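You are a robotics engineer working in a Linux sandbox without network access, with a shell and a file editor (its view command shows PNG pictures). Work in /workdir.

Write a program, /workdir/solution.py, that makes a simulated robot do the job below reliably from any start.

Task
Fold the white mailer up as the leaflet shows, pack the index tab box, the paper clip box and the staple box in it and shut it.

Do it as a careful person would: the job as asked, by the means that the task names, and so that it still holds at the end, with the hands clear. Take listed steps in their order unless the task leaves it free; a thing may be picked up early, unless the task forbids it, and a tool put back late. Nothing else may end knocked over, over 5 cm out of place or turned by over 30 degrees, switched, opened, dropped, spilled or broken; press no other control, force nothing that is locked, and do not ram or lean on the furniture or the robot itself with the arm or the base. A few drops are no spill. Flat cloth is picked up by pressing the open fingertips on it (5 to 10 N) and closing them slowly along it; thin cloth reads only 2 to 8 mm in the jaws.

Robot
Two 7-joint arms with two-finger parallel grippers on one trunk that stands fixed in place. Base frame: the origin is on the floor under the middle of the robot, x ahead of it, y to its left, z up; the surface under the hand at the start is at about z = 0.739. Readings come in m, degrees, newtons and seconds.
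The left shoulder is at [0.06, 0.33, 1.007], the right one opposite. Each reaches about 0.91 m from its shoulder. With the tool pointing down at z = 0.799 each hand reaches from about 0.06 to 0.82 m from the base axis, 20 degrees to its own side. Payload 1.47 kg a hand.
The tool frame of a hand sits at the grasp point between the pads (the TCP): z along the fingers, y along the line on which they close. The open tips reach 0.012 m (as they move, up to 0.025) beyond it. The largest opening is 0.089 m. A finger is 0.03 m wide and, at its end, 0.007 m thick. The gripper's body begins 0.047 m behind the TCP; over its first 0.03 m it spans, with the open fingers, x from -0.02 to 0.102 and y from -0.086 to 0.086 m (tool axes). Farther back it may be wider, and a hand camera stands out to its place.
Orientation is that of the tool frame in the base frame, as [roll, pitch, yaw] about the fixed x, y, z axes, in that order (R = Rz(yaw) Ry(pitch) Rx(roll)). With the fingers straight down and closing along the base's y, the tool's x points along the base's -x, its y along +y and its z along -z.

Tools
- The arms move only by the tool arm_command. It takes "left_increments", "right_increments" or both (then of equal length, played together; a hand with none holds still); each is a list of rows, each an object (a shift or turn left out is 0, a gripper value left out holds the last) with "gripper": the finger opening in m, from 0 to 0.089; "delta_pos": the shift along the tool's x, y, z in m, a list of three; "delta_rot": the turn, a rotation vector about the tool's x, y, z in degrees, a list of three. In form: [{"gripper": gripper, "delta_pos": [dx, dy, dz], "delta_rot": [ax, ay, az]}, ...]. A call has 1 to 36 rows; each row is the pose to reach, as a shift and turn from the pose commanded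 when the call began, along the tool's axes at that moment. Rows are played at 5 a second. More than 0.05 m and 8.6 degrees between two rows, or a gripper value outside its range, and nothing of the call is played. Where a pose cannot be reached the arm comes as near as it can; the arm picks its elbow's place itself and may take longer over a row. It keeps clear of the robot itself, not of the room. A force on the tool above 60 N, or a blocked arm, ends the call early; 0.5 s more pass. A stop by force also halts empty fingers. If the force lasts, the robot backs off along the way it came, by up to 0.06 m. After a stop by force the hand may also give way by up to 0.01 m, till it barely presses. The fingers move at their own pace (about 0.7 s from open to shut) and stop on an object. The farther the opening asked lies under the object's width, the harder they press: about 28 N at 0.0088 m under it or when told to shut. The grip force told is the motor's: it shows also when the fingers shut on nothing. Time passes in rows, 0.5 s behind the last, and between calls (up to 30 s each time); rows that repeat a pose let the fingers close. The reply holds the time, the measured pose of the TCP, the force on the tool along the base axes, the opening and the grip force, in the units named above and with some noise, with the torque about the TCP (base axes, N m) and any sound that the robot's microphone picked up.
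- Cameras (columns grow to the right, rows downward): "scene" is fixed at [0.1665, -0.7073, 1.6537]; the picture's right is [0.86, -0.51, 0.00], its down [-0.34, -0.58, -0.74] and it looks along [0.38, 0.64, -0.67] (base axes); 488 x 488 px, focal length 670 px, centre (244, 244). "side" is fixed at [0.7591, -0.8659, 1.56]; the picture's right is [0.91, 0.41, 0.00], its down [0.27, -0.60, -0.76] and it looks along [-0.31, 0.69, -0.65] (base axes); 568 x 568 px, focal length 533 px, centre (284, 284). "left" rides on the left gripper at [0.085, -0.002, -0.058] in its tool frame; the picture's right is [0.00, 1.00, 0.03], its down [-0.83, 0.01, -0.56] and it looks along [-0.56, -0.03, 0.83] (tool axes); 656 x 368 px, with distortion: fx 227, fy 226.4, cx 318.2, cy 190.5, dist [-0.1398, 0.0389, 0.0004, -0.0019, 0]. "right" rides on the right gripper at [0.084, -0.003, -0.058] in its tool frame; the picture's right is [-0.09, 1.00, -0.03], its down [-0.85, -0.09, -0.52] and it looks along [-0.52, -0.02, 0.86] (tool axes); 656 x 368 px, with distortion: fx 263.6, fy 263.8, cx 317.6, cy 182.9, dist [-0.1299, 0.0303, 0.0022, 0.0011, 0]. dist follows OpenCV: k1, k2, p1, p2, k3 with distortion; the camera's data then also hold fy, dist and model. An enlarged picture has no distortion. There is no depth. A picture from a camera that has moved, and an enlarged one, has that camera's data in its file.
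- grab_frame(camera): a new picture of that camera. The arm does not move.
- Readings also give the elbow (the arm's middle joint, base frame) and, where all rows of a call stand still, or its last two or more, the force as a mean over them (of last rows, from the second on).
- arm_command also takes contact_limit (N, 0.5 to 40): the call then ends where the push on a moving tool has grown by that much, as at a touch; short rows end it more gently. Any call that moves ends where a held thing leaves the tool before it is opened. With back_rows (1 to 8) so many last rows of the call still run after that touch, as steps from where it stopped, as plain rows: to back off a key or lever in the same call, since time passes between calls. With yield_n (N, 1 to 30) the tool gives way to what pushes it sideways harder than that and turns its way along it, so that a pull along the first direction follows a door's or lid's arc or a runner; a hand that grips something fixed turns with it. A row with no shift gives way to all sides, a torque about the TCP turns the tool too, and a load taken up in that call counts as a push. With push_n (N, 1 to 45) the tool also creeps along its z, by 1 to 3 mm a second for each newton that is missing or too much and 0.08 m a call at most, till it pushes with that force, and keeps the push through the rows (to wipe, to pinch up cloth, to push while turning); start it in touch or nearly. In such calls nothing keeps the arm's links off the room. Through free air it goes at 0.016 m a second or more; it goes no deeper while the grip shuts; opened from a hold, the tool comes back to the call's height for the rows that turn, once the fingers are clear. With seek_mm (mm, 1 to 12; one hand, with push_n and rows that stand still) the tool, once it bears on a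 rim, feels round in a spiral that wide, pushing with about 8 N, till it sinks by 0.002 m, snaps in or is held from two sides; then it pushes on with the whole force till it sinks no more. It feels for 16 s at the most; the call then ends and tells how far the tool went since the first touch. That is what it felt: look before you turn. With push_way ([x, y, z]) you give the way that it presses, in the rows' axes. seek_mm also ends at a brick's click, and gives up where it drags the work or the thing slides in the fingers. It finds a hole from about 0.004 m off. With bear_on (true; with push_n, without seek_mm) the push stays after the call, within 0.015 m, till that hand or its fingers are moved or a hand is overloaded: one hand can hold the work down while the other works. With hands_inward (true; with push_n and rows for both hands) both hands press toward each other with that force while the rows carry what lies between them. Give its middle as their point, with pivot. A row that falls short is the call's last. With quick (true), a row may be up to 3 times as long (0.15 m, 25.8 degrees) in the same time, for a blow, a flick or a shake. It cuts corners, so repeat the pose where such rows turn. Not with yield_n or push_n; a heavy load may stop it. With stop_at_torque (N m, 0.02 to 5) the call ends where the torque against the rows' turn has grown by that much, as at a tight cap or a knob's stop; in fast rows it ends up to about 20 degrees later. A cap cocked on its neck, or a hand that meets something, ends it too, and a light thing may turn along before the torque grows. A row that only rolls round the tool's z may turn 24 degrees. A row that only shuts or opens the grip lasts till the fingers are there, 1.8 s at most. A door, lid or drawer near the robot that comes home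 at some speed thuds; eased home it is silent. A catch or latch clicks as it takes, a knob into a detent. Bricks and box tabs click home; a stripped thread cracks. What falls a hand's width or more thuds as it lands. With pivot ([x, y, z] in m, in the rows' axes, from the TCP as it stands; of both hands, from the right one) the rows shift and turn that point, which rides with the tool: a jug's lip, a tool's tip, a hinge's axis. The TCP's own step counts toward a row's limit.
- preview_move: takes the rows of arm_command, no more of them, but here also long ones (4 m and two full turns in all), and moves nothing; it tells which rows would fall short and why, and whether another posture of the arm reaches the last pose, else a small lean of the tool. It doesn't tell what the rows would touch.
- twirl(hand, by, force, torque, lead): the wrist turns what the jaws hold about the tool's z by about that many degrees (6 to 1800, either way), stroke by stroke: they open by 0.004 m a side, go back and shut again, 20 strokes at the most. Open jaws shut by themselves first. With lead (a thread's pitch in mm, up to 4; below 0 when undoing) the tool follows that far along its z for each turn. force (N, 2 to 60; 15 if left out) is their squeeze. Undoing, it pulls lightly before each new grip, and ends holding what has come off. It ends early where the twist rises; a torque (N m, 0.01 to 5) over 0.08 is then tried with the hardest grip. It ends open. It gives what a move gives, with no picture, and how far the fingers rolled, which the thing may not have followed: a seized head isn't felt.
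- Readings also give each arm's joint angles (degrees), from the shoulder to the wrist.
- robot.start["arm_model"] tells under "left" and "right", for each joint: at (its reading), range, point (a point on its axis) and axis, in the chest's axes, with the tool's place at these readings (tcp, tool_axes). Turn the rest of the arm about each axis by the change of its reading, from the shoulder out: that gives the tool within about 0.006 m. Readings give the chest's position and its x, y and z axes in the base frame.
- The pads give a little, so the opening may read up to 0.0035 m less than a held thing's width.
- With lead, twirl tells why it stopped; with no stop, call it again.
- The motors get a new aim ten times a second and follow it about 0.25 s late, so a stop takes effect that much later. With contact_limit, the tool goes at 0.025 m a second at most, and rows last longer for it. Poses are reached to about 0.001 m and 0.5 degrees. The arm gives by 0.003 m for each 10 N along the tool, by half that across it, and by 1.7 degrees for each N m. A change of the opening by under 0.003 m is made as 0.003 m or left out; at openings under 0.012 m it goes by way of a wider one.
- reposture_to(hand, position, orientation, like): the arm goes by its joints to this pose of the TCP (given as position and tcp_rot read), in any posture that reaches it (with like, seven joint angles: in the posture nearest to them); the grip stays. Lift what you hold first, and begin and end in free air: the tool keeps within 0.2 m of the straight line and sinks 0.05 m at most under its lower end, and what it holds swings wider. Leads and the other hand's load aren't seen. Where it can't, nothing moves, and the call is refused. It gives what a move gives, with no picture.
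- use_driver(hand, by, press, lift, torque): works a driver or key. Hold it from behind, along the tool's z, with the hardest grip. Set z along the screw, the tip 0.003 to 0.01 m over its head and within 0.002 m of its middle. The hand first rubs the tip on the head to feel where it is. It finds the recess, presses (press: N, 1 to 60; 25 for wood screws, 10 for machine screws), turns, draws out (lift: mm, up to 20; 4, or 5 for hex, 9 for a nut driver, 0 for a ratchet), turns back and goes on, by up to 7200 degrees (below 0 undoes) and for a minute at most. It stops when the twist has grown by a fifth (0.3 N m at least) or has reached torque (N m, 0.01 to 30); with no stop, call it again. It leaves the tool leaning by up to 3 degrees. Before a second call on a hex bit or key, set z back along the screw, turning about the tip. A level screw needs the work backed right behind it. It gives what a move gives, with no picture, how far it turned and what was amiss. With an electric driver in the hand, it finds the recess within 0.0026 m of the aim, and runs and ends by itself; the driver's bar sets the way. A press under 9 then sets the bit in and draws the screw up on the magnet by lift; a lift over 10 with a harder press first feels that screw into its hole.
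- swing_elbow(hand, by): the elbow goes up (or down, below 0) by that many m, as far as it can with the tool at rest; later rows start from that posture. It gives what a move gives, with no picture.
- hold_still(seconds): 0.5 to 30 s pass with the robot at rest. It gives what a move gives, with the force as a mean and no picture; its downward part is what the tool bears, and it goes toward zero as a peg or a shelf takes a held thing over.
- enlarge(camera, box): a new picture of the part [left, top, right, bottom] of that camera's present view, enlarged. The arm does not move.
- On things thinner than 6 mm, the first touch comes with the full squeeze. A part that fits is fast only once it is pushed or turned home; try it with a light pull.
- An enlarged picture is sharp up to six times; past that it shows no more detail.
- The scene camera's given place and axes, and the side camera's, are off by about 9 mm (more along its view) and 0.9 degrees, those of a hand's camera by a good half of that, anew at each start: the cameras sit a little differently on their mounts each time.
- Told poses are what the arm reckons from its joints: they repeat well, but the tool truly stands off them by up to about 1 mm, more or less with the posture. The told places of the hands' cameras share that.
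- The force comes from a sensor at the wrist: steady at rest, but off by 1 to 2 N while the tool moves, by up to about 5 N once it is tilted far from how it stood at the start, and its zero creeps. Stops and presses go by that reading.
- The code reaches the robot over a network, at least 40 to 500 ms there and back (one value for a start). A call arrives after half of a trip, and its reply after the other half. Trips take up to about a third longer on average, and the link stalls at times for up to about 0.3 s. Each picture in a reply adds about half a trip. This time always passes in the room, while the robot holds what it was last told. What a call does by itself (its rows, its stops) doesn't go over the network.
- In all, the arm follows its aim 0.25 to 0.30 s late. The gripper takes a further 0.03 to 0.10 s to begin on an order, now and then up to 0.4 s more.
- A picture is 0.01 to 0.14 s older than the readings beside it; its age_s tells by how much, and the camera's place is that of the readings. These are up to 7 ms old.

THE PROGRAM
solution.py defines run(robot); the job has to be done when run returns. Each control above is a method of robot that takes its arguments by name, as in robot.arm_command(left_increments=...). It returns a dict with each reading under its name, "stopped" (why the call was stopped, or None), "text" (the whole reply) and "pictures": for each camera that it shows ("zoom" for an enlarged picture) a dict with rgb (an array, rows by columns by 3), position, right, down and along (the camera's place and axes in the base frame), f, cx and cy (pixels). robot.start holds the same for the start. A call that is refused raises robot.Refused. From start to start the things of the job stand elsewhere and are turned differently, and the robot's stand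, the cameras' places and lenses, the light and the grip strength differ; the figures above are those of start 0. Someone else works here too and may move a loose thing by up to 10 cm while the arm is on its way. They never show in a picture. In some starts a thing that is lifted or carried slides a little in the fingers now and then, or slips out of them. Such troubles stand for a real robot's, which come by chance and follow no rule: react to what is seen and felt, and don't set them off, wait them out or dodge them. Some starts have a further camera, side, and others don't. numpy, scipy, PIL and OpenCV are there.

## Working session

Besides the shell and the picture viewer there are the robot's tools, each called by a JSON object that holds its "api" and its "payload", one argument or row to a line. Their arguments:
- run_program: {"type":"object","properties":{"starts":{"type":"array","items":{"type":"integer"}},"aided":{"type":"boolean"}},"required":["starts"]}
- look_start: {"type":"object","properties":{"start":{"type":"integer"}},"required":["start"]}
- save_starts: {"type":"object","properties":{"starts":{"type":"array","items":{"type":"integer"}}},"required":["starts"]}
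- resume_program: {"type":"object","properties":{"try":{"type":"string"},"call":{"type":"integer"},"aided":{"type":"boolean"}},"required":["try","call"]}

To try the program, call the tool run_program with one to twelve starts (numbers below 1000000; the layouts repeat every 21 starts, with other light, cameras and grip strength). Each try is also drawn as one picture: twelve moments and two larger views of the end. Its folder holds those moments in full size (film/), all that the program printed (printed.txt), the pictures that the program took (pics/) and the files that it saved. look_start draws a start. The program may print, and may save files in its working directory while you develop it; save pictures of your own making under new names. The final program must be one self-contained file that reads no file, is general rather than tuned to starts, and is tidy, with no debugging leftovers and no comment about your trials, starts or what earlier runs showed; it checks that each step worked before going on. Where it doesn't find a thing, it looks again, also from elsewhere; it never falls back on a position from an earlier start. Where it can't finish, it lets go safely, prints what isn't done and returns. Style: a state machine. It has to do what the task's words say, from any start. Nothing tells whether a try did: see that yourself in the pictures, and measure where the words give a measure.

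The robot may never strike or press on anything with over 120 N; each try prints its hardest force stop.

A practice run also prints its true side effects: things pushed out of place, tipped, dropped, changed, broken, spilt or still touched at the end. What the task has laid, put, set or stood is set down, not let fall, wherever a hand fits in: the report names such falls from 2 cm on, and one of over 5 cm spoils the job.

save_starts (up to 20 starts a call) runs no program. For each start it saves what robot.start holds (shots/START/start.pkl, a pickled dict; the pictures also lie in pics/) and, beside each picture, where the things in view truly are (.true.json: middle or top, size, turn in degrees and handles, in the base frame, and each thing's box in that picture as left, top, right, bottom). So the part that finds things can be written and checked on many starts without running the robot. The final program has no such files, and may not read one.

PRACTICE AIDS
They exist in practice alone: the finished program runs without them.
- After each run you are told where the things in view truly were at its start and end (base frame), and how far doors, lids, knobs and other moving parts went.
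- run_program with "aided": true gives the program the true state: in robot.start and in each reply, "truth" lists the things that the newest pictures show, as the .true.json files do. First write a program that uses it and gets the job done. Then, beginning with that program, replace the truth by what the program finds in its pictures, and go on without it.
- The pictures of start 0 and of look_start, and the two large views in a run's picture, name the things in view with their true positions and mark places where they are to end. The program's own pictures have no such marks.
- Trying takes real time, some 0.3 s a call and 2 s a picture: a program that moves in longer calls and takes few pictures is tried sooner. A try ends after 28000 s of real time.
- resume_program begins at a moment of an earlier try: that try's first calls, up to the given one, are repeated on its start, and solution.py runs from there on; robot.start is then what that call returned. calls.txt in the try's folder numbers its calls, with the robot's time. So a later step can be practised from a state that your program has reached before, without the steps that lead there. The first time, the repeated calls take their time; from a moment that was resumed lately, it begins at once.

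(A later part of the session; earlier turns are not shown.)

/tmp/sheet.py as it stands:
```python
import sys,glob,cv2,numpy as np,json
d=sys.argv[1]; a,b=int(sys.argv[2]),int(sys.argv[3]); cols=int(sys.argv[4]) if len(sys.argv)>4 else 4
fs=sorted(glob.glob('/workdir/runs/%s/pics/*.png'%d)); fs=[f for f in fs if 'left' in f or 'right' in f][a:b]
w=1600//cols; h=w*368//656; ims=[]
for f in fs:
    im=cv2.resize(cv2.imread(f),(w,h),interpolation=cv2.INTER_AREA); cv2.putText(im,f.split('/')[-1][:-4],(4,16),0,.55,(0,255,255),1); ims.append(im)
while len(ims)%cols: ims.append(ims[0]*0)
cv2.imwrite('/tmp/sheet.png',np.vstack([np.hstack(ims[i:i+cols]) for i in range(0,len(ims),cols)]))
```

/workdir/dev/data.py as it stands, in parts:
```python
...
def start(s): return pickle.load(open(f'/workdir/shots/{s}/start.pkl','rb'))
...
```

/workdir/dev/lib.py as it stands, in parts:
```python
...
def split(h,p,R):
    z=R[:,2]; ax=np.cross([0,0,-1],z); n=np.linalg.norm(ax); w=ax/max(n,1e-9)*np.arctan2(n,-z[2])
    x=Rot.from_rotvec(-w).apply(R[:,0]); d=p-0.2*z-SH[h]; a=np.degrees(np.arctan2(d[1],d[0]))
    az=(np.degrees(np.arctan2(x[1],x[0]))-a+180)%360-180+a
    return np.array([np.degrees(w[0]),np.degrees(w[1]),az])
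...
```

```bash
cd /workdir && awk '/== place the blank/,/== calibrate/' runs/134_start348/log.txt | cut -c1-170 | sed -n '1,42p'; grep -A14 "== calibrate" runs/134_start348/log.txt | cut -c1-170| tail -12;  grep "== lift the front" runs/134_start348/log.txt
```

```text
== place the blank call 111 t=164
#112 t=165 turn_hands L(-381.1 -133.2 156.3) F(-0 0 0) R(478.7 48.4 158.8) F(-0 -0 -0) o58.8  |
#113 t=167 unwind L(-219.6 -46.1 155.6) F(0 1 0)  |
#114 t=168 unwind L(-220.1 -46.3 159.1) F(-0 0 0) o60.1  |
#115 t=172 unwind R(296.9 45.9 159.5) F(-0 -0 0) o58.8  |
#116 t=172 unwind R(296.3 46.5 158.5) F(-0 0 0) o58.8  |
#117 t=174 approach L(-139.7 -54.0 43.2) F(0 0 0) o60.1 R(140.8 54.0 42.5) F(0 0 0) o58.8  |
  look13 0.95 err(-0.6 -1.2 -0.0) 
  box13 index True 0.87 680 -382 736 err(-21.9 -22.4) -89.4 size -11.7 -6.6 1.0
  box13 stapl True 0.98 387 297 736 err(-0.5 1.2) -0.6 size -0.5 -0.6 0.0
#120 t=179 feel_desk L(-139.9 -53.2 9.2) F(0 0 0) o60.1 R(140.3 53.7 8.6) F(-0 0 0) o58.8  |
#121 t=180 feel_desk L(-139.8 -53.5 7.4) F(0 1 0) o60.1 R(140.5 53.7 7.2) F(-0 0 0) o58.8  |
#122 t=180 feel_desk L(-139.9 -53.3 6.5) F(0 0 0) o60.1 R(140.3 53.8 6.2) F(-0 0 0) o58.8  |
#123 t=181 feel_desk L(-139.9 -53.3 6.7) F(0 0 0) o60.1 R(140.2 53.8 5.4) F(-0 0 0) o58.8  |
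#124 t=182 feel_desk L(-139.8 -53.3 5.6) F(0 0 0) o60.1 R(140.2 53.8 5.5) F(-0 0 0) o58.8  |
#125 t=183 feel_desk L(-139.9 -53.3 4.7) F(0 0 0) o60.1 R(140.2 53.8 4.1) F(-0 0 0) o58.8  |
#126 t=184 feel_desk L(-139.8 -53.2 3.8) F(0 0 1) o60.1 R(140.1 53.8 3.8) F(-0 -0 2) o58.8  |
#127 t=185 feel_desk L(-139.9 -53.3 3.7) F(1 0 1) o60.1  |
#128 t=186 feel_desk L(-139.9 -53.2 3.6) F(0 0 3) o60.1  |
#129 t=192 place_blank L(-25.8 117.6 4.6) F(-2 -0 4) o60.8/1 R(42.8 -154.3 3.9) F(-0 -1 2) o58.8  | x=536 y=-3 yaw=-104
#130 t=193 place_blank L(-140.4 -53.6 123.7) F(-1 0 0) o60.1 R(139.8 55.1 122.7) F(-0 -0 0) o58.8  |
  look14 0.95 err(-0.7 0.4 -0.1) 
#133 t=196 rise L(-96.3 81.1 158.4) F(-0 1 -0) o60.1 R(55.0 -178.5 158.5) F(-0 0 0) o58.8  |
#134 t=198 turn_hands L(-279.3 35.3 159.1) F(-0 1 0) o60.1 R(293.7 -118.4 158.8) F(-0 0 0) o58.8  |
#135 t=200 unwind L(-249.9 -76.1 159.4) F(0 0 0) o60.1  |
#136 t=201 unwind L(-249.6 -75.4 159.6) F(0 0 0) o60.1  |
#137 t=204 unwind R(244.5 74.7 159.0) F(-0 0 -0) o58.8  |
#138 t=204 unwind R(245.3 73.8 158.8) F(-0 0 0) o58.8  |
#139 t=206 approach L(-140.0 -53.3 42.5) F(-0 -0 -0) o60.1 R(139.0 53.5 43.2) F(-0 0 -0) o58.8  |
  look15 0.95 err(-0.8 -0.8 0.2) 
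  box15 paper True 0.95 560 -443 736 err(-2.2 -3.0) -0.6 size -0.7 -0.5 0.0
  box15 stapl True 0.98 387 298 736 err(-1.1 1.7) -0.5 size -0.3 -0.5 0.0
#142 t=211 feel_desk L(-140.3 -53.6 8.0) F(0 0 0) o60.1 R(140.7 54.1 8.5) F(-0 -0 0) o58.8  |
#143 t=212 feel_desk L(-140.4 -53.8 6.1) F(0 0 0) o60.1 R(140.2 53.7 6.8) F(0 0 0) o58.8  |
#144 t=212 feel_desk L(-140.3 -53.6 6.5) F(0 0 0) o60.1 R(140.2 53.7 6.9) F(-0 0 0) o58.8  |
#145 t=213 feel_desk L(-140.2 -53.5 5.3) F(0 0 0) o60.1 R(140.4 53.7 5.7) F(-0 0 0) o58.8  |
#146 t=214 feel_desk L(-140.4 -53.4 4.5) F(-0 1 0) o60.1 R(140.0 53.6 4.9) F(0 0 0) o58.8  |
#147 t=215 feel_desk L(-140.4 -53.3 4.6) F(-0 1 0) o60.1 R(140.1 53.6 4.0) F(-0 0 0) o58.8  |
#148 t=216 feel_desk L(-140.3 -53.2 4.2) F(0 0 2) o60.1 R(140.1 53.6 3.9) F(0 0 0) o58.8  |
#149 t=217 feel_desk R(140.0 53.6 3.8) F(0 -0 2) o58.8/1  |
#150 t=222 place_blank L(-94.7 69.4 5.3) F(-1 -1 4) o60.5/1 R(50.0 -170.4 3.6) F(1 1 3) o58.8/1  | x=531 y=-7 yaw=-107
#151 t=224 place_blank L(-140.0 -54.0 123.6) F(-1 0 0) o60.1 R(140.2 54.1 123.0) F(0 0 0) o58.8  |
#382 t=532 unwind L(265.6 -102.4 159.5) F(-0 -0 0) o60.1  |
#383 t=533 unwind L(265.4 -102.3 159.4) F(-0 -0 0) o60.1  |
#384 t=535 unwind R(-251.5 -99.0 158.9) F(1 0 -0) o60.1  |
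#385 t=536 unwind R(-252.1 -97.1 159.9) F(1 -0 -0) o60.1  |
#386 t=538 approach L(199.6 -99.4 31.9) F(-0 -0 0) o60.1 R(-200.5 -100.4 31.5) F(1 -0 -0) o60.1  |
  look41 0.96 err(-1.9 -0.7 0.3) 
#389 t=539 feel_desk L(200.4 -99.7 7.2) F(0 -1 0) o60.1 R(-201.1 -100.4 8.0) F(1 0 -0) o60.1  |
#390 t=540 feel_desk L(200.0 -100.3 5.7) F(-0 -0 0) o60.1 R(-201.0 -100.2 5.8) F(1 0 -0) o60.1  |
#391 t=541 feel_desk L(200.0 -100.3 5.6) F(0 -0 0) o60.1 R(-201.0 -100.3 6.0) F(1 0 -0) o60.1  |
#392 t=542 feel_desk L(200.1 -100.3 4.6) F(0 -0 0) o60.1 R(-200.1 -100.8 4.7) F(1 0 0) o60.1  |
#393 t=542 feel_desk L(200.1 -100.2 3.6) F(0 -0 0) o60.1 R(-200.5 -100.8 3.8) F(1 0 -0) o60.1  |
#394 t=543 feel_desk L(200.1 -100.2 3.7) F(0 -0 0) o60.1 R(-200.4 -100.9 4.1) F(1 0 -0) o60.1  |
== lift the front wall call 412 t=562 -0.3 -1.2 -1.6 -0.3 -0.1 0.4 0.2 0.6 -1.0 | -3.4 2.2 -0.7 -0.0 -0.1 -0.2 -0.3 -0.6 -1.3 |
```

```bash
cd /workdir && for f in runs/1[0-3]*/log.txt; do n=$(grep -c "place_blank L" $f); [ $n -gt 0 ] && echo -n "$(echo $f | cut -d/ -f2 | sed 's/_start/:/')=$((n/2)) "; done; echo; for d in runs/1{11,14,21,27,33}_start*; do grep -h "Could not" $d/printed.txt | sed "s/^/$(basename $d) /"; done | cut -c1-120
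```

```text
100:147=1 100:149=1 100:152=2 100:157=1 100:158=1 100:163=1 100:165=2 100:166=4 101:149=1 101:157=1 101:163=1 101:165=2 101:76=1 101:82=2 103:149=2 103:163=1 103:78=8 103:82=2 106:149=1 106:163=1 106:76=1 106:82=2 108:149=1 108:152=2 108:163=1 108:76=1 108:78=7 108:82=2 109:210=1 109:211=1 109:213=1 109:214=1 109:216=1 109:217=1 109:218=1 109:219=1 109:220=2 109:221=2 109:222=3 109:224=2 110:222=3 110:224=2 110:227=1 110:228=3 110:240=2 110:245=1 112:304=1 112:307=1 115:311=2 122:323=1 122:327=3 128:333=2 128:334=2 128:341=2 132:240=2 132:307=1 132:334=2 134:345=1 134:346=2 134:347=1 134:348=12 
111_start301 Could not lift the back wall: it has slipped off the finger.
111_start303 Could not lift the back wall: it has slipped off the finger.
111_start303 Could not pack the paper clip box: the box has slipped out of the fingers.
111_start304 Could not lock the first side: the mailer is not seen as it should be.
111_start306 Could not lift the back wall: it has slipped off the finger.
114_start309 Could not lift the back wall: it has slipped off the finger.
114_start311 Could not fold the first ears: the panel ('back ear', -1) stands at 0 degrees.
114_start311 Could not lock the first side: the rising side has caught on something.
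114_start311 Could not lock the other side: the panel ('outer', -1) stands at -8 degrees.
114_start311 Could not lock the other side: the panel ('outer', -1) stands at 0 degrees.
114_start311 Could not lock the other side: the panel ('outer', -1) stands at 0 degrees.
114_start311 Could not lock the other side: the panel ('outer', -1) stands at 0 degrees.
114_start311 Could not lock the other side: the panel ('outer', -1) stands at 0 degrees.
114_start311 Could not lock the other side: the panel ('outer', -1) stands at 4 degrees.
114_start315 Could not lift the back wall: it has slipped off the finger.
121_start323 Could not pack the index tab box: the jaws did not get round the index tab box.
121_start323 Could not pack the index tab box: the jaws did not get round the index tab box.
121_start327 Could not pack the index tab box: it is not seen in its place.
121_start327 Could not pack the index tab box: the jaws did not get round the index tab box.
121_start327 Could not pack the index tab box: the jaws did not get round the index tab box.
121_start327 Could not pack the index tab box: the jaws did not get round the index tab box.
121_start327 Could not press the lid home: the panel lid stands at 84 degrees.
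121_start327 Could not press the lid home: the panel lid stands at 84 degrees.
121_start327 Could not press the lid home: the panel lid stands at 84 degrees.
121_start327 Could not press the lid home: the panel lid stands at 84 degrees.
121_start327 Could not press the lid home: the panel lid stands at 84 degrees.
121_start327 Could not press the lid home: the panel lid stands at 84 degrees.
121_start332 Could not lift the back wall: it has slipped off the finger.
127_start333 Could not pack the paper clip box: the box has slipped out of the fingers.
127_start334 Could not pack the index tab box: the fingers missed the index tab box.
127_start337 Could not lift the back wall: it has slipped off the finger.
127_start340 Could not lift the back wall: it has slipped off the finger.
127_start341 Could not pack the paper clip box: the box has slipped out of the fingers.
127_start342 Could not lift the back wall: it has slipped off the finger.
133_start345 Could not fold the back wall: the panel lid stands at -28 degrees.
133_start345 Could not lift the back wall: the mailer is not seen as it should be.
133_start345 Could not lift the back wall: the mailer is not seen as it should be.
133_start345 Could not lift the back wall: the mailer is not seen as it should be.
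133_start345 Could not lift the back wall: the mailer is not seen as it should be.
133_start345 Could not lift the back wall: a hand did not get to its place.
133_start345 Could not lift the back wall: a hand did not get to its place.
133_start346 Could not lift the back wall: it has slipped off the finger.
133_start346 Could not lock the first side: the tabs did not click home.
133_start346 Could not lock the first side: the mailer is not seen as it should be.
133_start346 Could not lock the first side: the mailer is not seen as it should be.
133_start346 Could not lock the first side: the mailer is not seen as it should be.
133_start346 Could not lock the first side: the mailer is not seen as it should be.
133_start346 Could not lock the first side: the mailer is not seen as it should be.
133_start347 Could not lock the first side: the mailer is not seen as it should be.
133_start348 Could not place the blank: the blank did not come to the work place.
133_start348 Could not lock the first side: the panel ('rim', 1) stands at 130 degrees.
133_start353 Could not pack the staple box: the box has slipped out of the fingers.
```

```bash
cd /workdir && for s in 347 348; do echo $s; ls runs/133_start$s/pics/*.png | grep -E "left|right" | xargs -n1 basename | sed 's/.png//;s/_left/l/;s/_right/r/' | awk '{printf "%d:%s ", NR-1,$0}'; echo; done
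```

```text
347
0:000l 1:000r 2:007l 3:008r 4:010l 5:011r 6:014l 7:015r 8:017l 9:018r 10:025l 11:028l 12:070l 13:077r 14:081r 15:114r 16:121r 17:125r 18:162r 19:171l 20:172r 21:185l 22:186r 23:195l 24:196r 25:209l 26:210r 27:212l 28:213r 29:215l 30:216r 31:219l 32:220r 33:222l 34:223r 35:232l 36:233r 37:237l 38:238r 39:254l 40:255r 41:258l 42:259r 43:276l 44:277r 45:282l 46:283r 47:285l 48:286r 49:299l 50:300r 51:308l 52:309r 53:311l 54:312r 55:314l 56:315r 57:320l 58:321r 59:323l 60:324r 61:328l 62:329r 63:331l 64:332r 65:339l 66:340r 67:342l 68:343r 69:347l 70:348r 71:350l 72:351r 73:356l 74:357r 75:359l 76:360r 77:375l 78:376r 79:379l 80:380r 81:382l 82:383r 83:385l 84:386r 85:392l 86:393r 87:394l 88:395r 89:397l 90:398r 91:400l 92:401r 93:403l 94:404r 95:406l 96:407r 97:419l 98:420r 99:421l 100:422r 101:424l 102:425r 103:436l 104:437r 105:439l 106:440r 107:447l 108:448r 109:450l 110:451r 111:453l 112:454r 113:455l 114:456r 115:458l 116:459r 117:461l 118:462r 119:464l 120:465r 121:474l 122:475r 123:483l 124:484r 125:493l 126:494r 127:497l 128:498r 129:513l 130:514r 131:519l 132:520r 133:533l 134:534r 135:540l 136:541r 137:545l 138:546r 139:553l 140:556l 141:585l 142:586r 143:594l 144:595r 145:602r 146:605r 147:625l 148:626r 149:634l 150:635r 151:642r 152:645r 153:665l 154:666r 155:674l 156:675r 157:685l 158:686r 159:693l 160:694r 161:705l 162:706r 163:710l 164:711r 165:715l 166:716r 167:724l 168:725r 
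348
0:000l 1:000r 2:006l 3:007r 4:009l 5:010r 6:013l 7:014r 8:016l 9:017r 10:024r 11:028r 12:064r 13:071r 14:075r 15:132r 16:141l 17:142r 18:155l 19:156r 20:165l 21:166r 22:179l 23:180r 24:189l 25:190r 26:202l 27:203r 28:212l 29:213r 30:224l 31:225r 32:234l 33:235r 34:247l 35:248r 36:257l 37:258r 38:268l 39:269r 40:278l 41:279r 42:291l 43:292r 44:300l 45:301r 46:313l 47:314r 48:322l 49:323r 50:325l 51:326r 52:328l 53:329r 54:331l 55:332r 56:340l 57:341r 58:353l 59:354r 60:356l 61:357r 62:360l 63:361r 64:363l 65:364r 66:366l 67:367r 68:375l 69:376r 70:381l 71:382r 72:398l 73:399r 74:401l 75:402r 76:420l 77:421r 78:427l 79:428r 80:430l 81:431r 82:443l 83:444r 84:452l 85:453r 86:455l 87:456r 88:458l 89:459r 90:463l 91:464r 92:466l 93:467r 94:472l 95:473r 96:475l 97:476r 98:482l 99:483r 100:485l 101:486r 102:490l 103:491r 104:493l 105:494r 106:499l 107:500r 108:502l 109:503r 110:518l 111:519r 112:522l 113:523r 114:526l 115:527r 116:529l 117:530r 118:535l 119:536r 120:537l 121:538r 122:540l 123:541r 124:566l 125:567r 126:572l 127:573r 128:584l 129:585r 130:587l 131:588r 132:594l 133:595r 134:597l 135:598r 136:601l 137:602r 138:603l 139:604r 140:606l 141:607r 142:609l 143:610r 144:612l 145:613r 146:626l 147:627r 148:635l 149:636r 150:645l 151:646r 152:648l 153:649r 154:663l 155:664r 156:670l 157:671r 158:693l 159:694r 160:701l 161:702r 162:706l 163:707r 164:713r 165:716r 166:741l 167:742r 168:750l 169:751r 170:758r 171:761r 172:790l 173:791r 174:799l 175:800r 176:807l 177:810l 178:843l 179:844r 180:852l 181:853r 182:863l 183:864r 184:871l 185:872r 186:883l 187:884r 188:888l 189:889r 190:893l 191:894r 192:902l 193:903r 
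```

```bash
cd /workdir && python3 /tmp/sheet.py 133_start347 87 107 4; cp /tmp/sheet.png /tmp/s1.png; python3 /tmp/sheet.py 133_start348 118 134 4
```

```text
(no output)
```

View /tmp/s1.png

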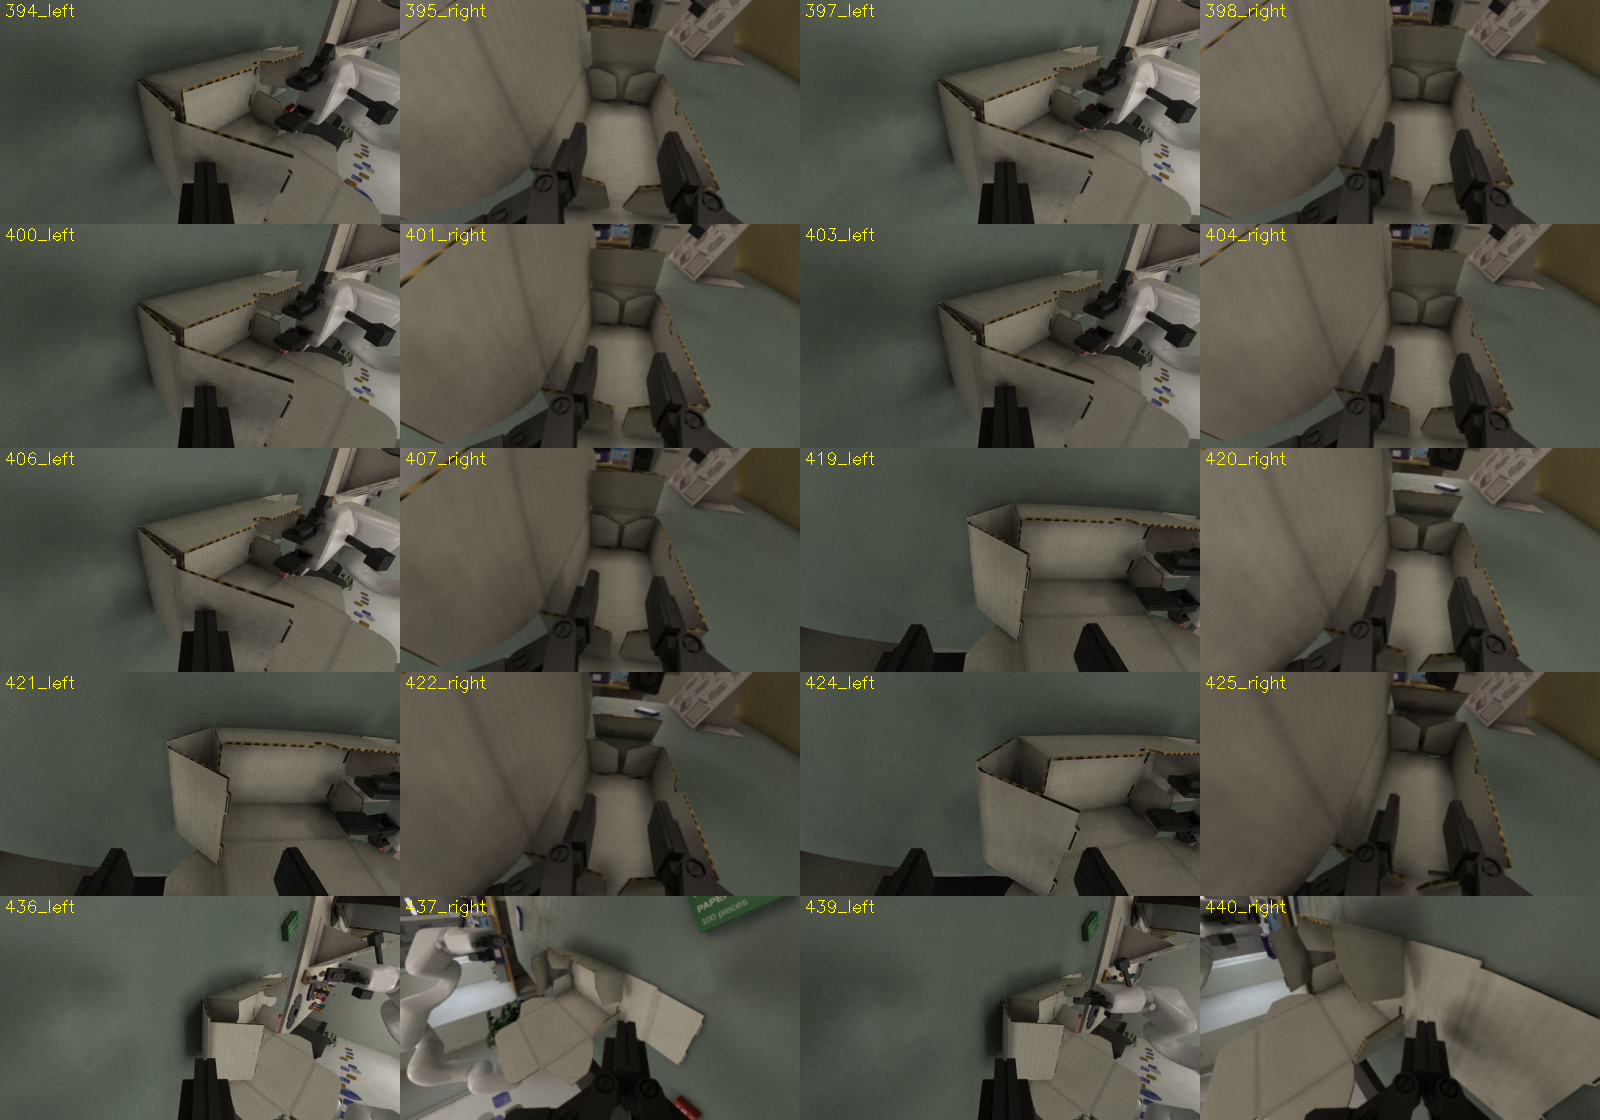

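View /tmp/sheet.png

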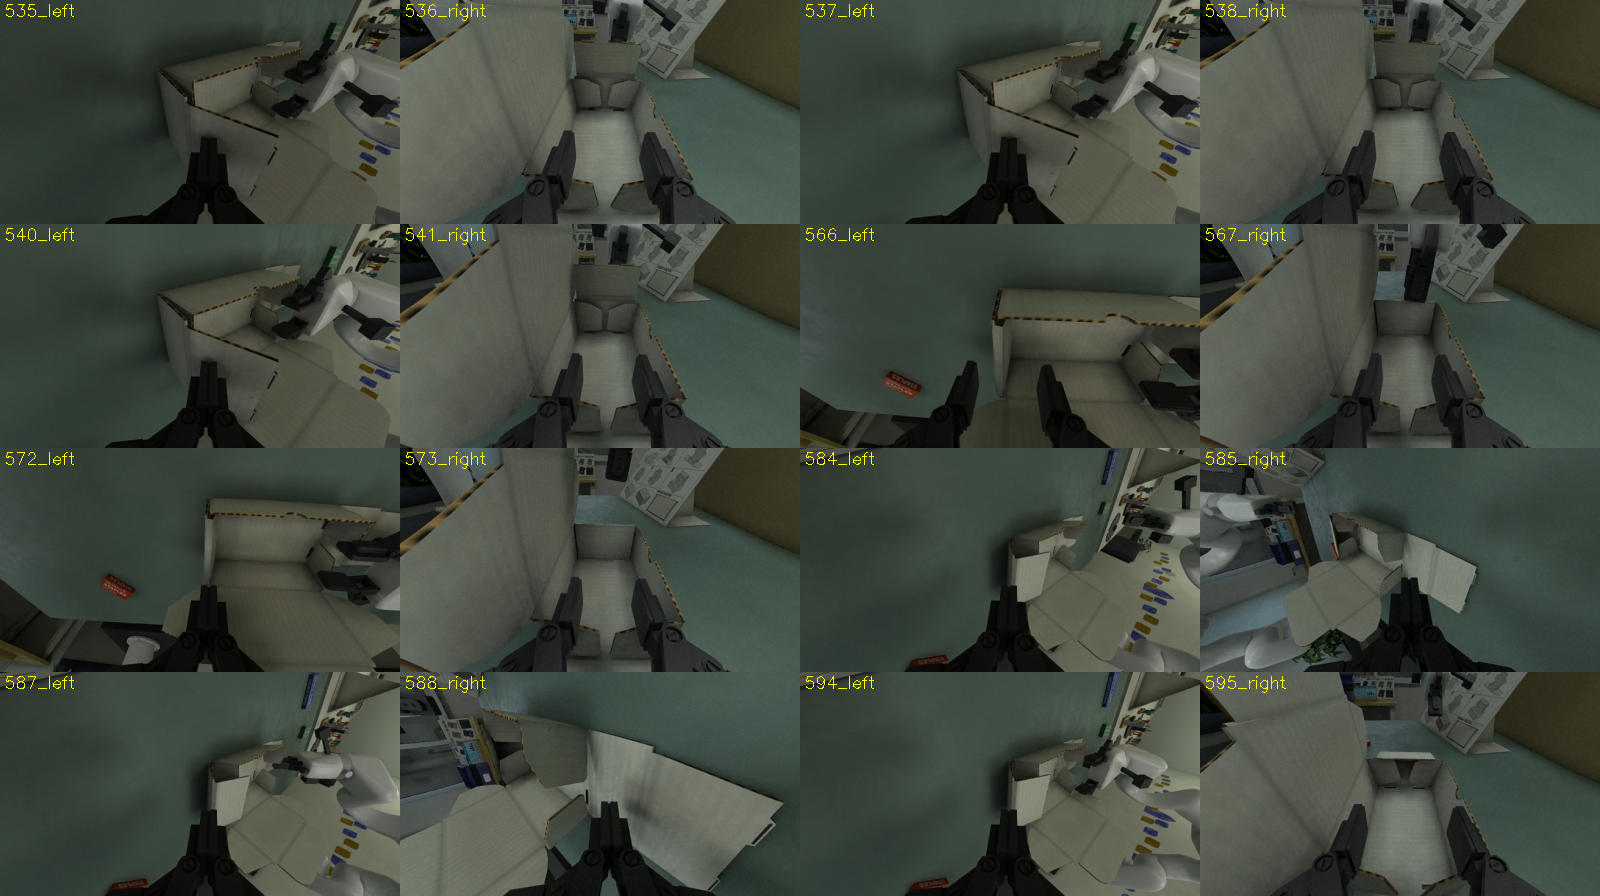

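```bash
cd /workdir && sed -n 440,462p runs/133_start346/calls.txt | tr '\n' ';'; cat > solution.py <<'E'
def run(robot):
    print([l for l in robot.start['text'].split('\n') if not l.startswith(('left_','right_','chest'))])
    for cam in 'left','right':
        r=robot.grab_frame(camera=cam)
        print([l for l in r['text'].split('\n') if not l.startswith(('left_','right_','chest'))])
        print({t['name'][13:]:t.get('now') for t in r['truth'] if 'right' in t['name'] or 'wall' in t['name']})
E
grep -h "lock_side [LR]" runs/1[0-3]*/log.txt | grep -E "F\(-?[0-9]+ -?[0-9]+ [1-9][0-9]\)" | sed -E 's/.*lock_side ([LR])\([^ ]+ [^ ]+ ([0-9.]+)\) F\([^ ]+ [^ ]+ ([0-9]+)\)(.*)\|(.*)/\2 \3 \1 \4/' | sort -n | awk '{printf "%s/%s%s%s ",$1,$2,$3,($4?"c":"")}'
```

```text
440 648.8 s arm_command;441 652.6 s arm_command;442 653.6 s arm_command;443 654.7 s arm_command;444 655.7 s arm_command;445 656.8 s arm_command;446 657.8 s arm_command;447 659.7 s arm_command;448 659.8 s grab_frame;449 659.9 s grab_frame;450 663.3 s arm_command;451 665.9 s arm_command;452 667.0 s arm_command;453 668.0 s arm_command;454 668.1 s grab_frame;455 668.2 s grab_frame;456 680.1 s arm_command;457 684.0 s arm_command;458 685.4 s arm_command;459 687.1 s arm_command;460 688.7 s reposture_to;461 689.5 s arm_command;462 692.7 s reposture_to;65.8/25Rc 66.1/24Rc 66.5/28R 67.0/28Rc 67.0/29Rc 67.1/29R 67.1/30Rc 67.2/28Lc 67.2/29L 67.2/29Rc 67.2/29Rc 67.2/30L 67.2/30L 67.2/30Rc 67.3/28R 67.3/28Rc 67.3/29L 67.3/29R 67.3/29R 67.3/30Rc 67.3/30Rc 67.3/31Rc 67.4/28Lc 67.4/28R 67.4/28R 67.4/29L 67.4/29Lc 67.4/29Lc 67.4/29Lc 67.4/29Lc 67.4/29Rc 67.4/30Lc 67.4/30R 67.4/30R 67.4/30R 67.5/27Rc 67.5/28L 67.5/28R 67.5/28R 67.5/29L 67.5/29Lc 67.5/29R 67.5/29Rc 67.5/30Lc 67.5/30Rc 67.5/30Rc 67.6/27R 67.6/28L 67.6/28L 67.6/28L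 67.6/28Lc 67.6/28R 67.6/28R 67.6/28Rc 67.6/28Rc 67.6/29Lc 67.6/29R 67.6/29R 67.6/29Rc 67.6/29Rc 67.6/30L 67.6/30L 67.6/30L 67.6/30Lc 67.6/30Lc 67.6/30Lc 67.6/30Lc 67.6/30Lc 67.6/30Lc 67.6/30Rc 67.6/31Lc 67.6/31R 67.7/28Lc 67.7/29L 67.7/29L 67.7/29L 67.7/29Rc 67.7/30L 67.7/30L 67.7/30L 67.7/30L 67.7/30Lc 67.7/30Lc 67.7/30Lc 67.7/30R 67.7/30R 67.7/30Rc 67.8/28L 67.8/29L 67.8/29Lc 67.8/29R 67.8/29R 67.8/30L 67.8/30L 67.8/30Lc 67.8/30Lc 67.8/30R 67.8/30Rc 67.8/31L 67.8/31L 67.9/30L 67.9/30L 67.9/30Lc 67.9/30Lc 67.9/30Lc 67.9/30Rc 67.9/31R 68.0/30R 68.0/30Rc 68.0/31Lc 68.1/30R 68.2/30L 68.2/30R 68.3/32L 68.9/30L 69.7/31L 69.7/33L 69.8/33L 71.1/36R 
```

{"api": "resume_program", "payload": {
  "try": "133_start346",
  "call": 453,
  "aided": true
}}

```text
start 346: the program ran to its end; ended at 668 s after 2 calls; force stops 0; side effects: starter box left front ear is still touched; starter box left back ear is still touched; picture: runs/135_start346/film.png
truly, at the start (base frame, m): white mailer middle [0.519, 0.037, 0.746], turned 1.0 degrees; index tab box middle [0.798, -0.237, 0.753], turned -95.0 degrees; white mailer inside top [0.519, 0.041, 0.748], turned 1.0 degrees; paper clip box middle [0.622, 0.343, 0.754], turned 101.0 degrees; staple box middle [0.659, -0.111, 0.753], turned 19.0 degrees; white mailer left lid wing middle [0.408, 0.205, 0.746], turned to 0.0 degrees (shut 90.0, open 0.0); white mailer left back ear middle [0.403, 0.119, 0.746], turned to 0.0 degrees (shut 90.0, open 0.0); large slotted disc middle [0.4, -0.656, 0.763], turned -64.0 degrees; white mailer lid middle [0.514, 0.208, 0.746], turned to -0.0 degrees (shut 90.0, open 0.0); white mailer back wall middle [0.516, 0.123, 0.746], turned to -0.0 degrees (shut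 90.0, open 0.0); peg board middle [0.551, -0.629, 0.767], turned -64.0 degrees; white mailer tuck flap middle [0.512, 0.289, 0.746], turned to -0.0 degrees (shut 90.0, open 0.0); white mailer left outer wall middle [0.393, 0.033, 0.746], turned to -0.0 degrees (shut 90.0, open 0.0); white mailer left wall top middle [0.357, 0.032, 0.746], turned to 0.0 degrees (shut 90.0, open 0.0); white mailer left inner wall middle [0.322, 0.032, 0.746], turned to 0.0 degrees (shut 90.0, open 0.0); white mailer right lid wing middle [0.62, 0.211, 0.746], turned to 0.0 degrees (shut 90.0, open 0.0)
truly, at the end (base frame, m): white mailer middle [0.522, -0.008, 0.746], turned 87.0 degrees; index tab box middle [0.699, -0.24, 0.753], turned -94.0 degrees; white mailer inside top [0.518, -0.008, 0.748], turned 87.0 degrees; paper clip box middle [0.651, 0.379, 0.754], turned 104.0 degrees; staple box middle [0.66, -0.37, 0.753], turned -5.0 degrees; white mailer left front ear middle [0.548, -0.105, 0.778], turned to 78.4 degrees (shut 90.0, open 0.0); white mailer left back ear middle [0.486, -0.1, 0.777], turned to 81.1 degrees (shut 90.0, open 0.0); white mailer left lid wing middle [0.468, -0.111, 0.864], turned to 1.3 degrees (shut 90.0, open 0.0); white mailer right lid wing middle [0.481, 0.1, 0.864], turned to 1.4 degrees (shut 90.0, open 0.0); white mailer left outer wall middle [0.515, -0.134, 0.747], turned to 0.4 degrees (shut 90.0, open 0.0); white mailer right wall top middle [0.528, 0.082, 0.811], turned to 93.0 degrees (shut 90.0, open 0.0); white mailer left wall top middle [0.513, -0.17, 0.747], turned to 0.0 degrees (shut 90.0, open 0.0); white mailer tuck flap middle [0.482, -0.006, 0.944], turned to -0.0 degrees (shut 90.0, open 0.0); white mailer lid middle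 [0.474, -0.006, 0.864], turned to 5.6 degrees (shut 90.0, open 0.0); white mailer front wall middle [0.577, -0.012, 0.779], turned to 88.5 degrees (shut 90.0, open 0.0); white mailer back wall middle [0.468, -0.005, 0.779], turned to 90.3 degrees (shut 90.0, open 0.0)
truly, parts that move: white mailer left lid wing turns from 90 (shut) to 0 (open) degrees: 0 at the start, 0 to 2.4 on the way, 1.3 at the end; white mailer left back ear turns from 90 (shut) to 0 (open) degrees: 0 at the start, -15.8 to 171.8 on the way, 81.1 at the end; white mailer lid turns from 90 (shut) to 0 (open) degrees: -0 at the start, -0 to 17.3 on the way, 5.6 at the end; white mailer back wall turns from 90 (shut) to 0 (open) degrees: -0 at the start, -0 to 143.5 on the way, 90.3 at the end; white mailer tuck flap turns from 90 (shut) to 0 (open) degrees: -0 at the start, -0 to -0 on the way, -0 at the end; white mailer left outer wall turns from 90 (shut) to 0 (open) degrees: -0 at the start, -0.1 to 0.4 on the way, 0.4 at the end; white mailer left wall top turns from 90 (shut) to 0 (open) degrees: 0 at the start, 0 to 0.6 on the way, 0 at the end; white mailer left inner wall turns from 90 (shut) to 0 (open) degrees: 0 at the start, 0 to 0 on the way, -0 at the end
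['time: 668.0', "left joints allow a turn about the tool's z of: [200.0, -180.0]"]
['taken']
{'right lid wing': 1.4, 'left outer wall': 0.4, 'right wall top': 93.0, 'left wall top': 0.0, 'front wall': 88.5, 'back wall': 90.3}
['taken']
{'right lid wing': 1.4, 'left outer wall': 0.4, 'right wall top': 93.0, 'left wall top': 0.0, 'front wall': 88.5, 'back wall': 90.3}
```

```bash
cd /workdir && grep -B1 -A4 -E "lock_side [LR]\([^ ]+ [^ ]+ (68\.[2-9]|69\..|71\.1|6[56]\..)\) F\(-?[0-9]+ -?[0-9]+ [1-9][0-9]\)" runs/1[0-3]*/log.txt | sed 's/runs.//;s/.log.txt//' | cut -c1-170 | grep -vE "fly|release|lift_off|approach"; awk '/== lock the first/,/== lock the other/' runs/134_start347/log.txt | grep -vE "feel_desk|pry" | cut -c1-190
```

```text
100_start149-#336 t=622 lock_side L(87.9 -12.5 72.1) F(1 0 -0) heard: click, click | i+=99 r+=80
100_start149:#337 t=625 lock_side L(87.9 -12.4 68.2) F(0 2 30)  | i+=85 r+=95
100_start149-#338 t=626 lock_side L(88.3 -11.5 84.7) F(1 1 -0)  | x=535 fe+=-46
100_start149-== lock the other side call 340 t=629
--
100_start149-#391 t=742 lock_side R(-87.5 -12.8 72.9) F(-0 0 -0)  | i-=100 r-=80
100_start149:#392 t=745 lock_side R(-86.3 -12.2 66.1) F(3 -1 24) heard: click, click | fe+=-50 i-=86 r-=95
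100_start149-#393 t=746 lock_side R(-88.3 -12.6 85.9) F(-0 0 0)  |
100_start149-== place the tray call 394 t=748
--
100_start165-#318 t=472 lock_side L(88.3 -12.2 71.5) F(-0 -0 -0)  | r+=58 i+=60 fe-=80
100_start165:#319 t=475 lock_side L(88.5 -11.5 68.3) F(2 3 32)  | r+=52 i+=67 be-=74
100_start165-#320 t=476 lock_side L(88.4 -11.8 84.9) F(-0 -1 -0)  | i+=63
100_start165-#321 t=477 lock_side L(89.0 -11.9 139.9) F(-0 -0 -0)  | lid=6
100_start165-  look45 0.76 err(0.5 -0.2 0.4) be+=94/89 fe-=86/80
100_start165-  check o+=50/52 r+=51/52 i+=66/62
--
103_start149-#346 t=576 lock_side L(88.4 -11.7 72.7) F(1 0 -0)  |
103_start149:#347 t=579 lock_side L(88.3 -11.1 69.7) F(0 2 31)  | i+=108
103_start149-#348 t=581 lock_side L(89.0 -11.9 86.6) F(1 0 -0)  |
103_start149-#349 t=582 lock_side L(88.5 -11.7 140.5) F(0 0 -1)  |
103_start149-  look51 0.71 err(0.9 0.9 -0.1) fe+=71/90 be+=63/90 o+=96/90 r+=130/70 i+=37/109
103_start149-  check o+=96/90 r+=130/70 i+=37/109
--
105_start163-#348 t=510 lock_side L(88.3 -12.5 71.9) F(-0 0 0)  | r-=0.6 i-=-0.0 o-=-0.1 i+=76.9 fe+=86.4 be+=86.3 fe-=89.0 be-=92.4 r+=46.6 o+=33.8
105_start163:#349 t=513 lock_side L(86.7 -12.4 69.8) F(-0 3 33)  | r-=0.6 i-=-0.0 o-=-0.1 i+=77.3 fe+=89.3 be+=89.4 fe-=89.0 be-=92.4 r+=46.7 o+=34.6
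105_start163-#350 t=514 lock_side L(87.9 -12.4 84.9) F(-0 0 -0) stopped in row 2 (left hand): the held thing left the tool | r-=0.6 i-=-0.0 o-=-0.1 i+=68.0 fe+=87.0 fe-=8
105_start163-#351 t=515 lock_side L(88.2 -11.9 85.7) F(-0 0 0)  | r-=0.6 i-=-0.0 o-=-0.1 i+=67.3 fe+=87.0 fe-=89.0 be-=92.4 r+=42.0 be+=86.5 o+=38.5
105_start163-#352 t=516 lock_side L(88.6 -11.7 140.3) F(-0 0 -0)  | r-=0.6 i-=-0.0 o-=-0.1 fe-=89.0 be-=92.4 i+=63.7 fe+=87.0
105_start163-  look8 0.78 err(0.3 0.4 -0.1) r+=47/42 i+=57/64
--
109_start213-#386 t=693 lock_side R(-87.4 -11.2 72.2) F(-0 1 -0)  | i-=100 r-=79
109_start213:#387 t=696 lock_side R(-85.0 -11.1 65.8) F(3 -1 25) heard: click, click | i-=86 r-=95
109_start213-#388 t=697 lock_side R(-87.1 -11.3 85.2) F(-0 1 -1)  | y=-6
109_start213-== place the tray call 389 t=699
--
109_start221-#412 t=706 lock_side R(-87.8 -12.0 73.2) F(0 0 4)  | i-=97 r-=82
109_start221:#413 t=709 lock_side R(-86.8 -12.0 71.1) F(1 2 36)  | i-=86 r-=94
109_start221-#414 t=710 lock_side R(-87.7 -12.0 84.8) F(1 -1 1)  |
109_start221-== place the tray call 415 t=711
--
109_start222-#452 t=728 lock_side R(-88.7 -13.1 71.0) F(2 -0 -0) heard: click, click |
109_start222:#453 t=731 lock_side R(-87.8 -12.9 68.2) F(2 -0 30)  | r-=94 i-=86
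109_start222-#454 t=732 lock_side R(-88.8 -13.3 84.9) F(1 -0 0)  |
109_start222-== place the tray call 455 t=733
--
110_start240-#465 t=779 lock_side R(-88.8 -12.5 72.2) F(2 -1 1) heard: click, click | r-=80
110_start240:#466 t=781 lock_side R(-89.0 -12.0 66.5) F(2 1 28)  | r-=95 i-=86
110_start240-#467 t=783 lock_side R(-88.8 -13.0 85.5) F(1 -0 0)  |
110_start240-== place the tray call 468 t=784
--
132_start307-#326 t=458 lock_side L(87.7 -12.8 72.0) F(-0 -0 -0)  |
132_start307:#327 t=460 lock_side L(85.7 -11.8 68.9) F(-3 1 30)  |
132_start307-#328 t=461 lock_side L(88.1 -12.6 86.1) F(0 0 -0)  |
132_start307-#329 t=462 lock_side L(88.4 -12.3 139.7) F(0 0 -0)  |
132_start307-  look47 0.67 err(-1.0 -0.5 0.5) fe+=59/90 be+=73/90 o+=96/90 r+=118/69 i+=40/109
132_start307-  check o+=96/90 r+=118/69 i+=40/109
--
134_start348-#604 t=858 lock_side L(88.0 -12.4 71.8) F(0 -1 0)  |
134_start348:#605 t=861 lock_side L(87.9 -12.2 69.7) F(0 1 33)  | i+=98 r+=74
134_start348-#606 t=862 lock_side L(88.3 -11.7 85.8) F(-0 -1 0)  |
134_start348-#607 t=863 lock_side L(87.9 -11.6 140.6) F(0 -1 0)  |
134_start348-  look76 0.68 err(-0.0 0.3 0.4) fe+=58/89 be+=71/89 o+=99/89 r+=117/74 i+=72/99
134_start348-  check o+=99/89 r+=117/74 i+=72/99
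== lock the first side call 325 t=499
#326 t=506 approach L(210.1 -26.8 22.7) F(-0 -0 -0) o60.1  |
  look41 0.75 err(-0.2 -0.3 -0.1) 
  look42 0.77 err(0.6 -0.2 -0.3) 
  check i+=20/19
#344 t=525 lift_off R(-142.4 0.6 35.0) F(0 -0 0)  |
#345 t=530 approach R(-66.9 1.6 91.1) F(0 -1 0) o68.1  |
  look43 0.76 err(0.4 0.4 -0.4) 
#348 t=532 draw R(-66.7 -0.3 78.1) F(0 -2 25) o67.1  | back=76
  look44 0.75 err(-0.6 0.5 -0.4) 
  check front=74/74 back=75/76
#351 t=535 draw R(-66.2 -0.0 75.8) F(0 -2 23) o52.5  | back=82 front=81
  look45 0.78 err(-0.6 0.6 -0.4) 
  check front=81/81 back=83/83
#354 t=539 raise_side L(270.1 -14.5 30.6) F(0 -0 0)  |
#355 t=542 raise_side L(167.8 -14.1 95.4) F(1 -1 -1)  | o+=37 r+=9 i+=34
#356 t=547 raise_side L(72.0 -13.9 119.9) F(1 -1 0)  | yaw=86 o+=86 i+=31
#357 t=549 raise_side L(95.4 -14.1 91.0) F(0 -1 1)  | r+=5 i+=27
  look46 0.77 err(-0.5 1.6 0.3) r+=9/5
  check o+=85/86
  look47 0.76 err(-0.5 1.7 0.3) 
  check front=81/81 back=82/83
#362 t=553 draw R(-67.3 -0.3 74.1) F(-1 -3 23) o43.2  | be-=91 i+=25
  look48 0.77 err(-0.1 2.0 0.3) front=86/81
  check front=86/81 back=86/83
#365 t=556 draw R(-67.4 0.0 74.2) F(-1 -1 24) o43.2  | fe-=91
  look49 0.77 err(-0.2 1.9 0.4) front=85/81
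  check front=85/81 back=86/83
#368 t=560 draw R(-67.4 -0.3 72.9) F(-1 0 24) o38.7  |
  look50 0.78 err(-0.3 1.7 0.4) front=87/81 back=89/83 fe+=94/90
  check front=87/81 back=89/83
#371 t=564 draw R(-67.3 0.0 73.6) F(1 -2 24) o41.1  | y=-23 back=85 be-=88 fe-=89 o+=79 r+=3 i+=23
  look51 0.81 err(0.1 0.5 -0.1) front=87/81 fe+=94/90 be-=93/88
  check front=87/81 back=85/85
#374 t=569 draw R(-68.9 -1.3 72.3) F(-2 -2 23) o41.6  | w-=-2 be-=77 o-=9 fe-=76 o+=72 r+=2 i+=20
#375 t=571 fold_rim L(86.1 -18.9 79.2) F(11 -1 6)  | x=532 y=-26 yaw=84 be+=108 be-=74 o+=91 fe+=103
#376 t=572 fold_rim L(81.0 -18.7 59.2) F(13 -2 1)  | y=-44 be+=114 be-=92 o-=1 fe-=95 front=86 r+=6 fe+=106
#377 t=575 fold_rim L(179.9 -14.0 62.3) F(0 -1 0)  | back=88 be-=94 fe-=98 o+=50 r+=1
#378 t=577 roll_side L(202.7 -14.3 45.7) F(0 -0 0) o55.1  |
#379 t=580 roll_side L(66.7 -14.5 52.8) F(2 1 4) o58.0  | be+=90 fe-=100 o+=90 r+=31 i+=42 fe+=90
#380 t=582 roll_side L(70.1 -14.5 36.1) F(1 0 4) o48.1  | o+=78 r+=74 i+=38
#381 t=583 roll_side L(78.5 -15.4 30.4) F(2 6 14) o33.3/9  | r+=76 fe+=88
#382 t=585 roll_side L(93.7 -13.8 90.2) F(1 -1 -0) o88.9  | o+=73 r+=49 i+=24 fe+=90
#383 t=587 lock_side L(87.6 -10.9 139.6) F(0 -1 0) o88.4  | r+=39 i+=20
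  look52 0.73 err(0.9 1.9 -0.5) fe+=96/90 be+=95/89 o+=51/73 r+=6/39 i+=56/20
  check o+=51/73 r+=6/39 i+=56/20
  look53 0.76 err(0.9 1.1 -0.4) o+=51/73 r+=6/39 i+=56/20
  check front=87/86 back=87/88
#388 t=597 roll_side L(202.1 -13.8 45.5) F(0 -1 0) o54.3  | o+=51
#389 t=601 roll_side L(67.3 -13.8 50.2) F(3 1 2) o55.1/2  | o+=90 r+=73 i+=35
#390 t=602 roll_side L(72.2 -14.7 33.9) F(1 -1 -1) o43.9/1 stopped in row 2 (left hand): the held thing left the tool | fe-=102 r+=94 i+=39
#391 t=604 roll_side R(-47.9 0.9 72.6) F(-2 1 22) o37.7  | be-=96
#392 t=605 roll_side L(72.7 -15.3 33.2) F(1 -0 2) o43.7/1  |
#393 t=606 roll_side L(82.1 -15.2 22.8) F(1 -1 4) o25.2/2  | r+=98 i+=62
#394 t=607 pinch_side L(79.9 -11.3 8.9) F(-1 -0 0) o34.3  |
#395 t=608 pinch_side L(90.7 -13.1 10.6) F(2 2 4) o9.6/28  | fe-=104 r+=70 i+=110
#396 t=610 pinch_side L(90.3 -12.6 8.6) F(0 -0 0) o13.3  | r+=78 i+=101
#397 t=612 pinch_side L(82.5 -12.8 83.5) F(1 -0 -0) o49.7  |
  look54 0.81 err(0.5 0.8 0.1) be+=80/90
#400 t=615 lock_side L(88.3 -13.2 72.2) F(0 -1 -0)  |
#401 t=618 lock_side L(87.3 -12.0 68.0) F(1 2 31) heard: click, click | r+=94 i+=86
#402 t=619 lock_side L(88.6 -12.8 86.1) F(0 0 -0)  |
#403 t=621 lift_off R(-48.0 0.3 104.6) F(0 -0 0) o42.1  | x=528 y=-39 yaw=79 be-=89 fe-=89
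#404 t=622 release R(-107.7 1.2 104.7) F(1 -1 1) o42.1  |
== lock the other side call 404 t=622
```

```bash
cd /workdir && sed -n 392,436p runs/133_start346/calls.txt | sed 's/ s / /;s/arm_command/a/;s/grab_frame/G/' | tr '\n' ';'
```

```text
392 577.4 G;393 580.3 a;394 581.8 a;395 584.6 a;396 585.9 a;397 589.7 a;398 590.8 a;399 592.4 a;400 593.6 a;401 594.5 a;402 595.5 a;403 596.5 a;404 597.5 a;405 599.4 a;406 599.5 G;407 599.6 G;408 603.5 a;409 606.2 a;410 607.2 a;411 608.3 a;412 608.3 G;413 608.5 G;414 611.0 G;415 611.2 G;416 614.3 a;417 614.4 G;418 614.5 G;419 618.1 a;420 621.9 a;421 623.0 a;422 624.0 a;423 625.2 a;424 626.3 a;425 627.3 a;426 629.3 a;427 629.4 G;428 629.5 G;429 633.1 a;430 635.8 a;431 636.8 a;432 637.9 a;433 637.9 G;434 638.1 G;435 640.2 G;436 640.3 G;
```

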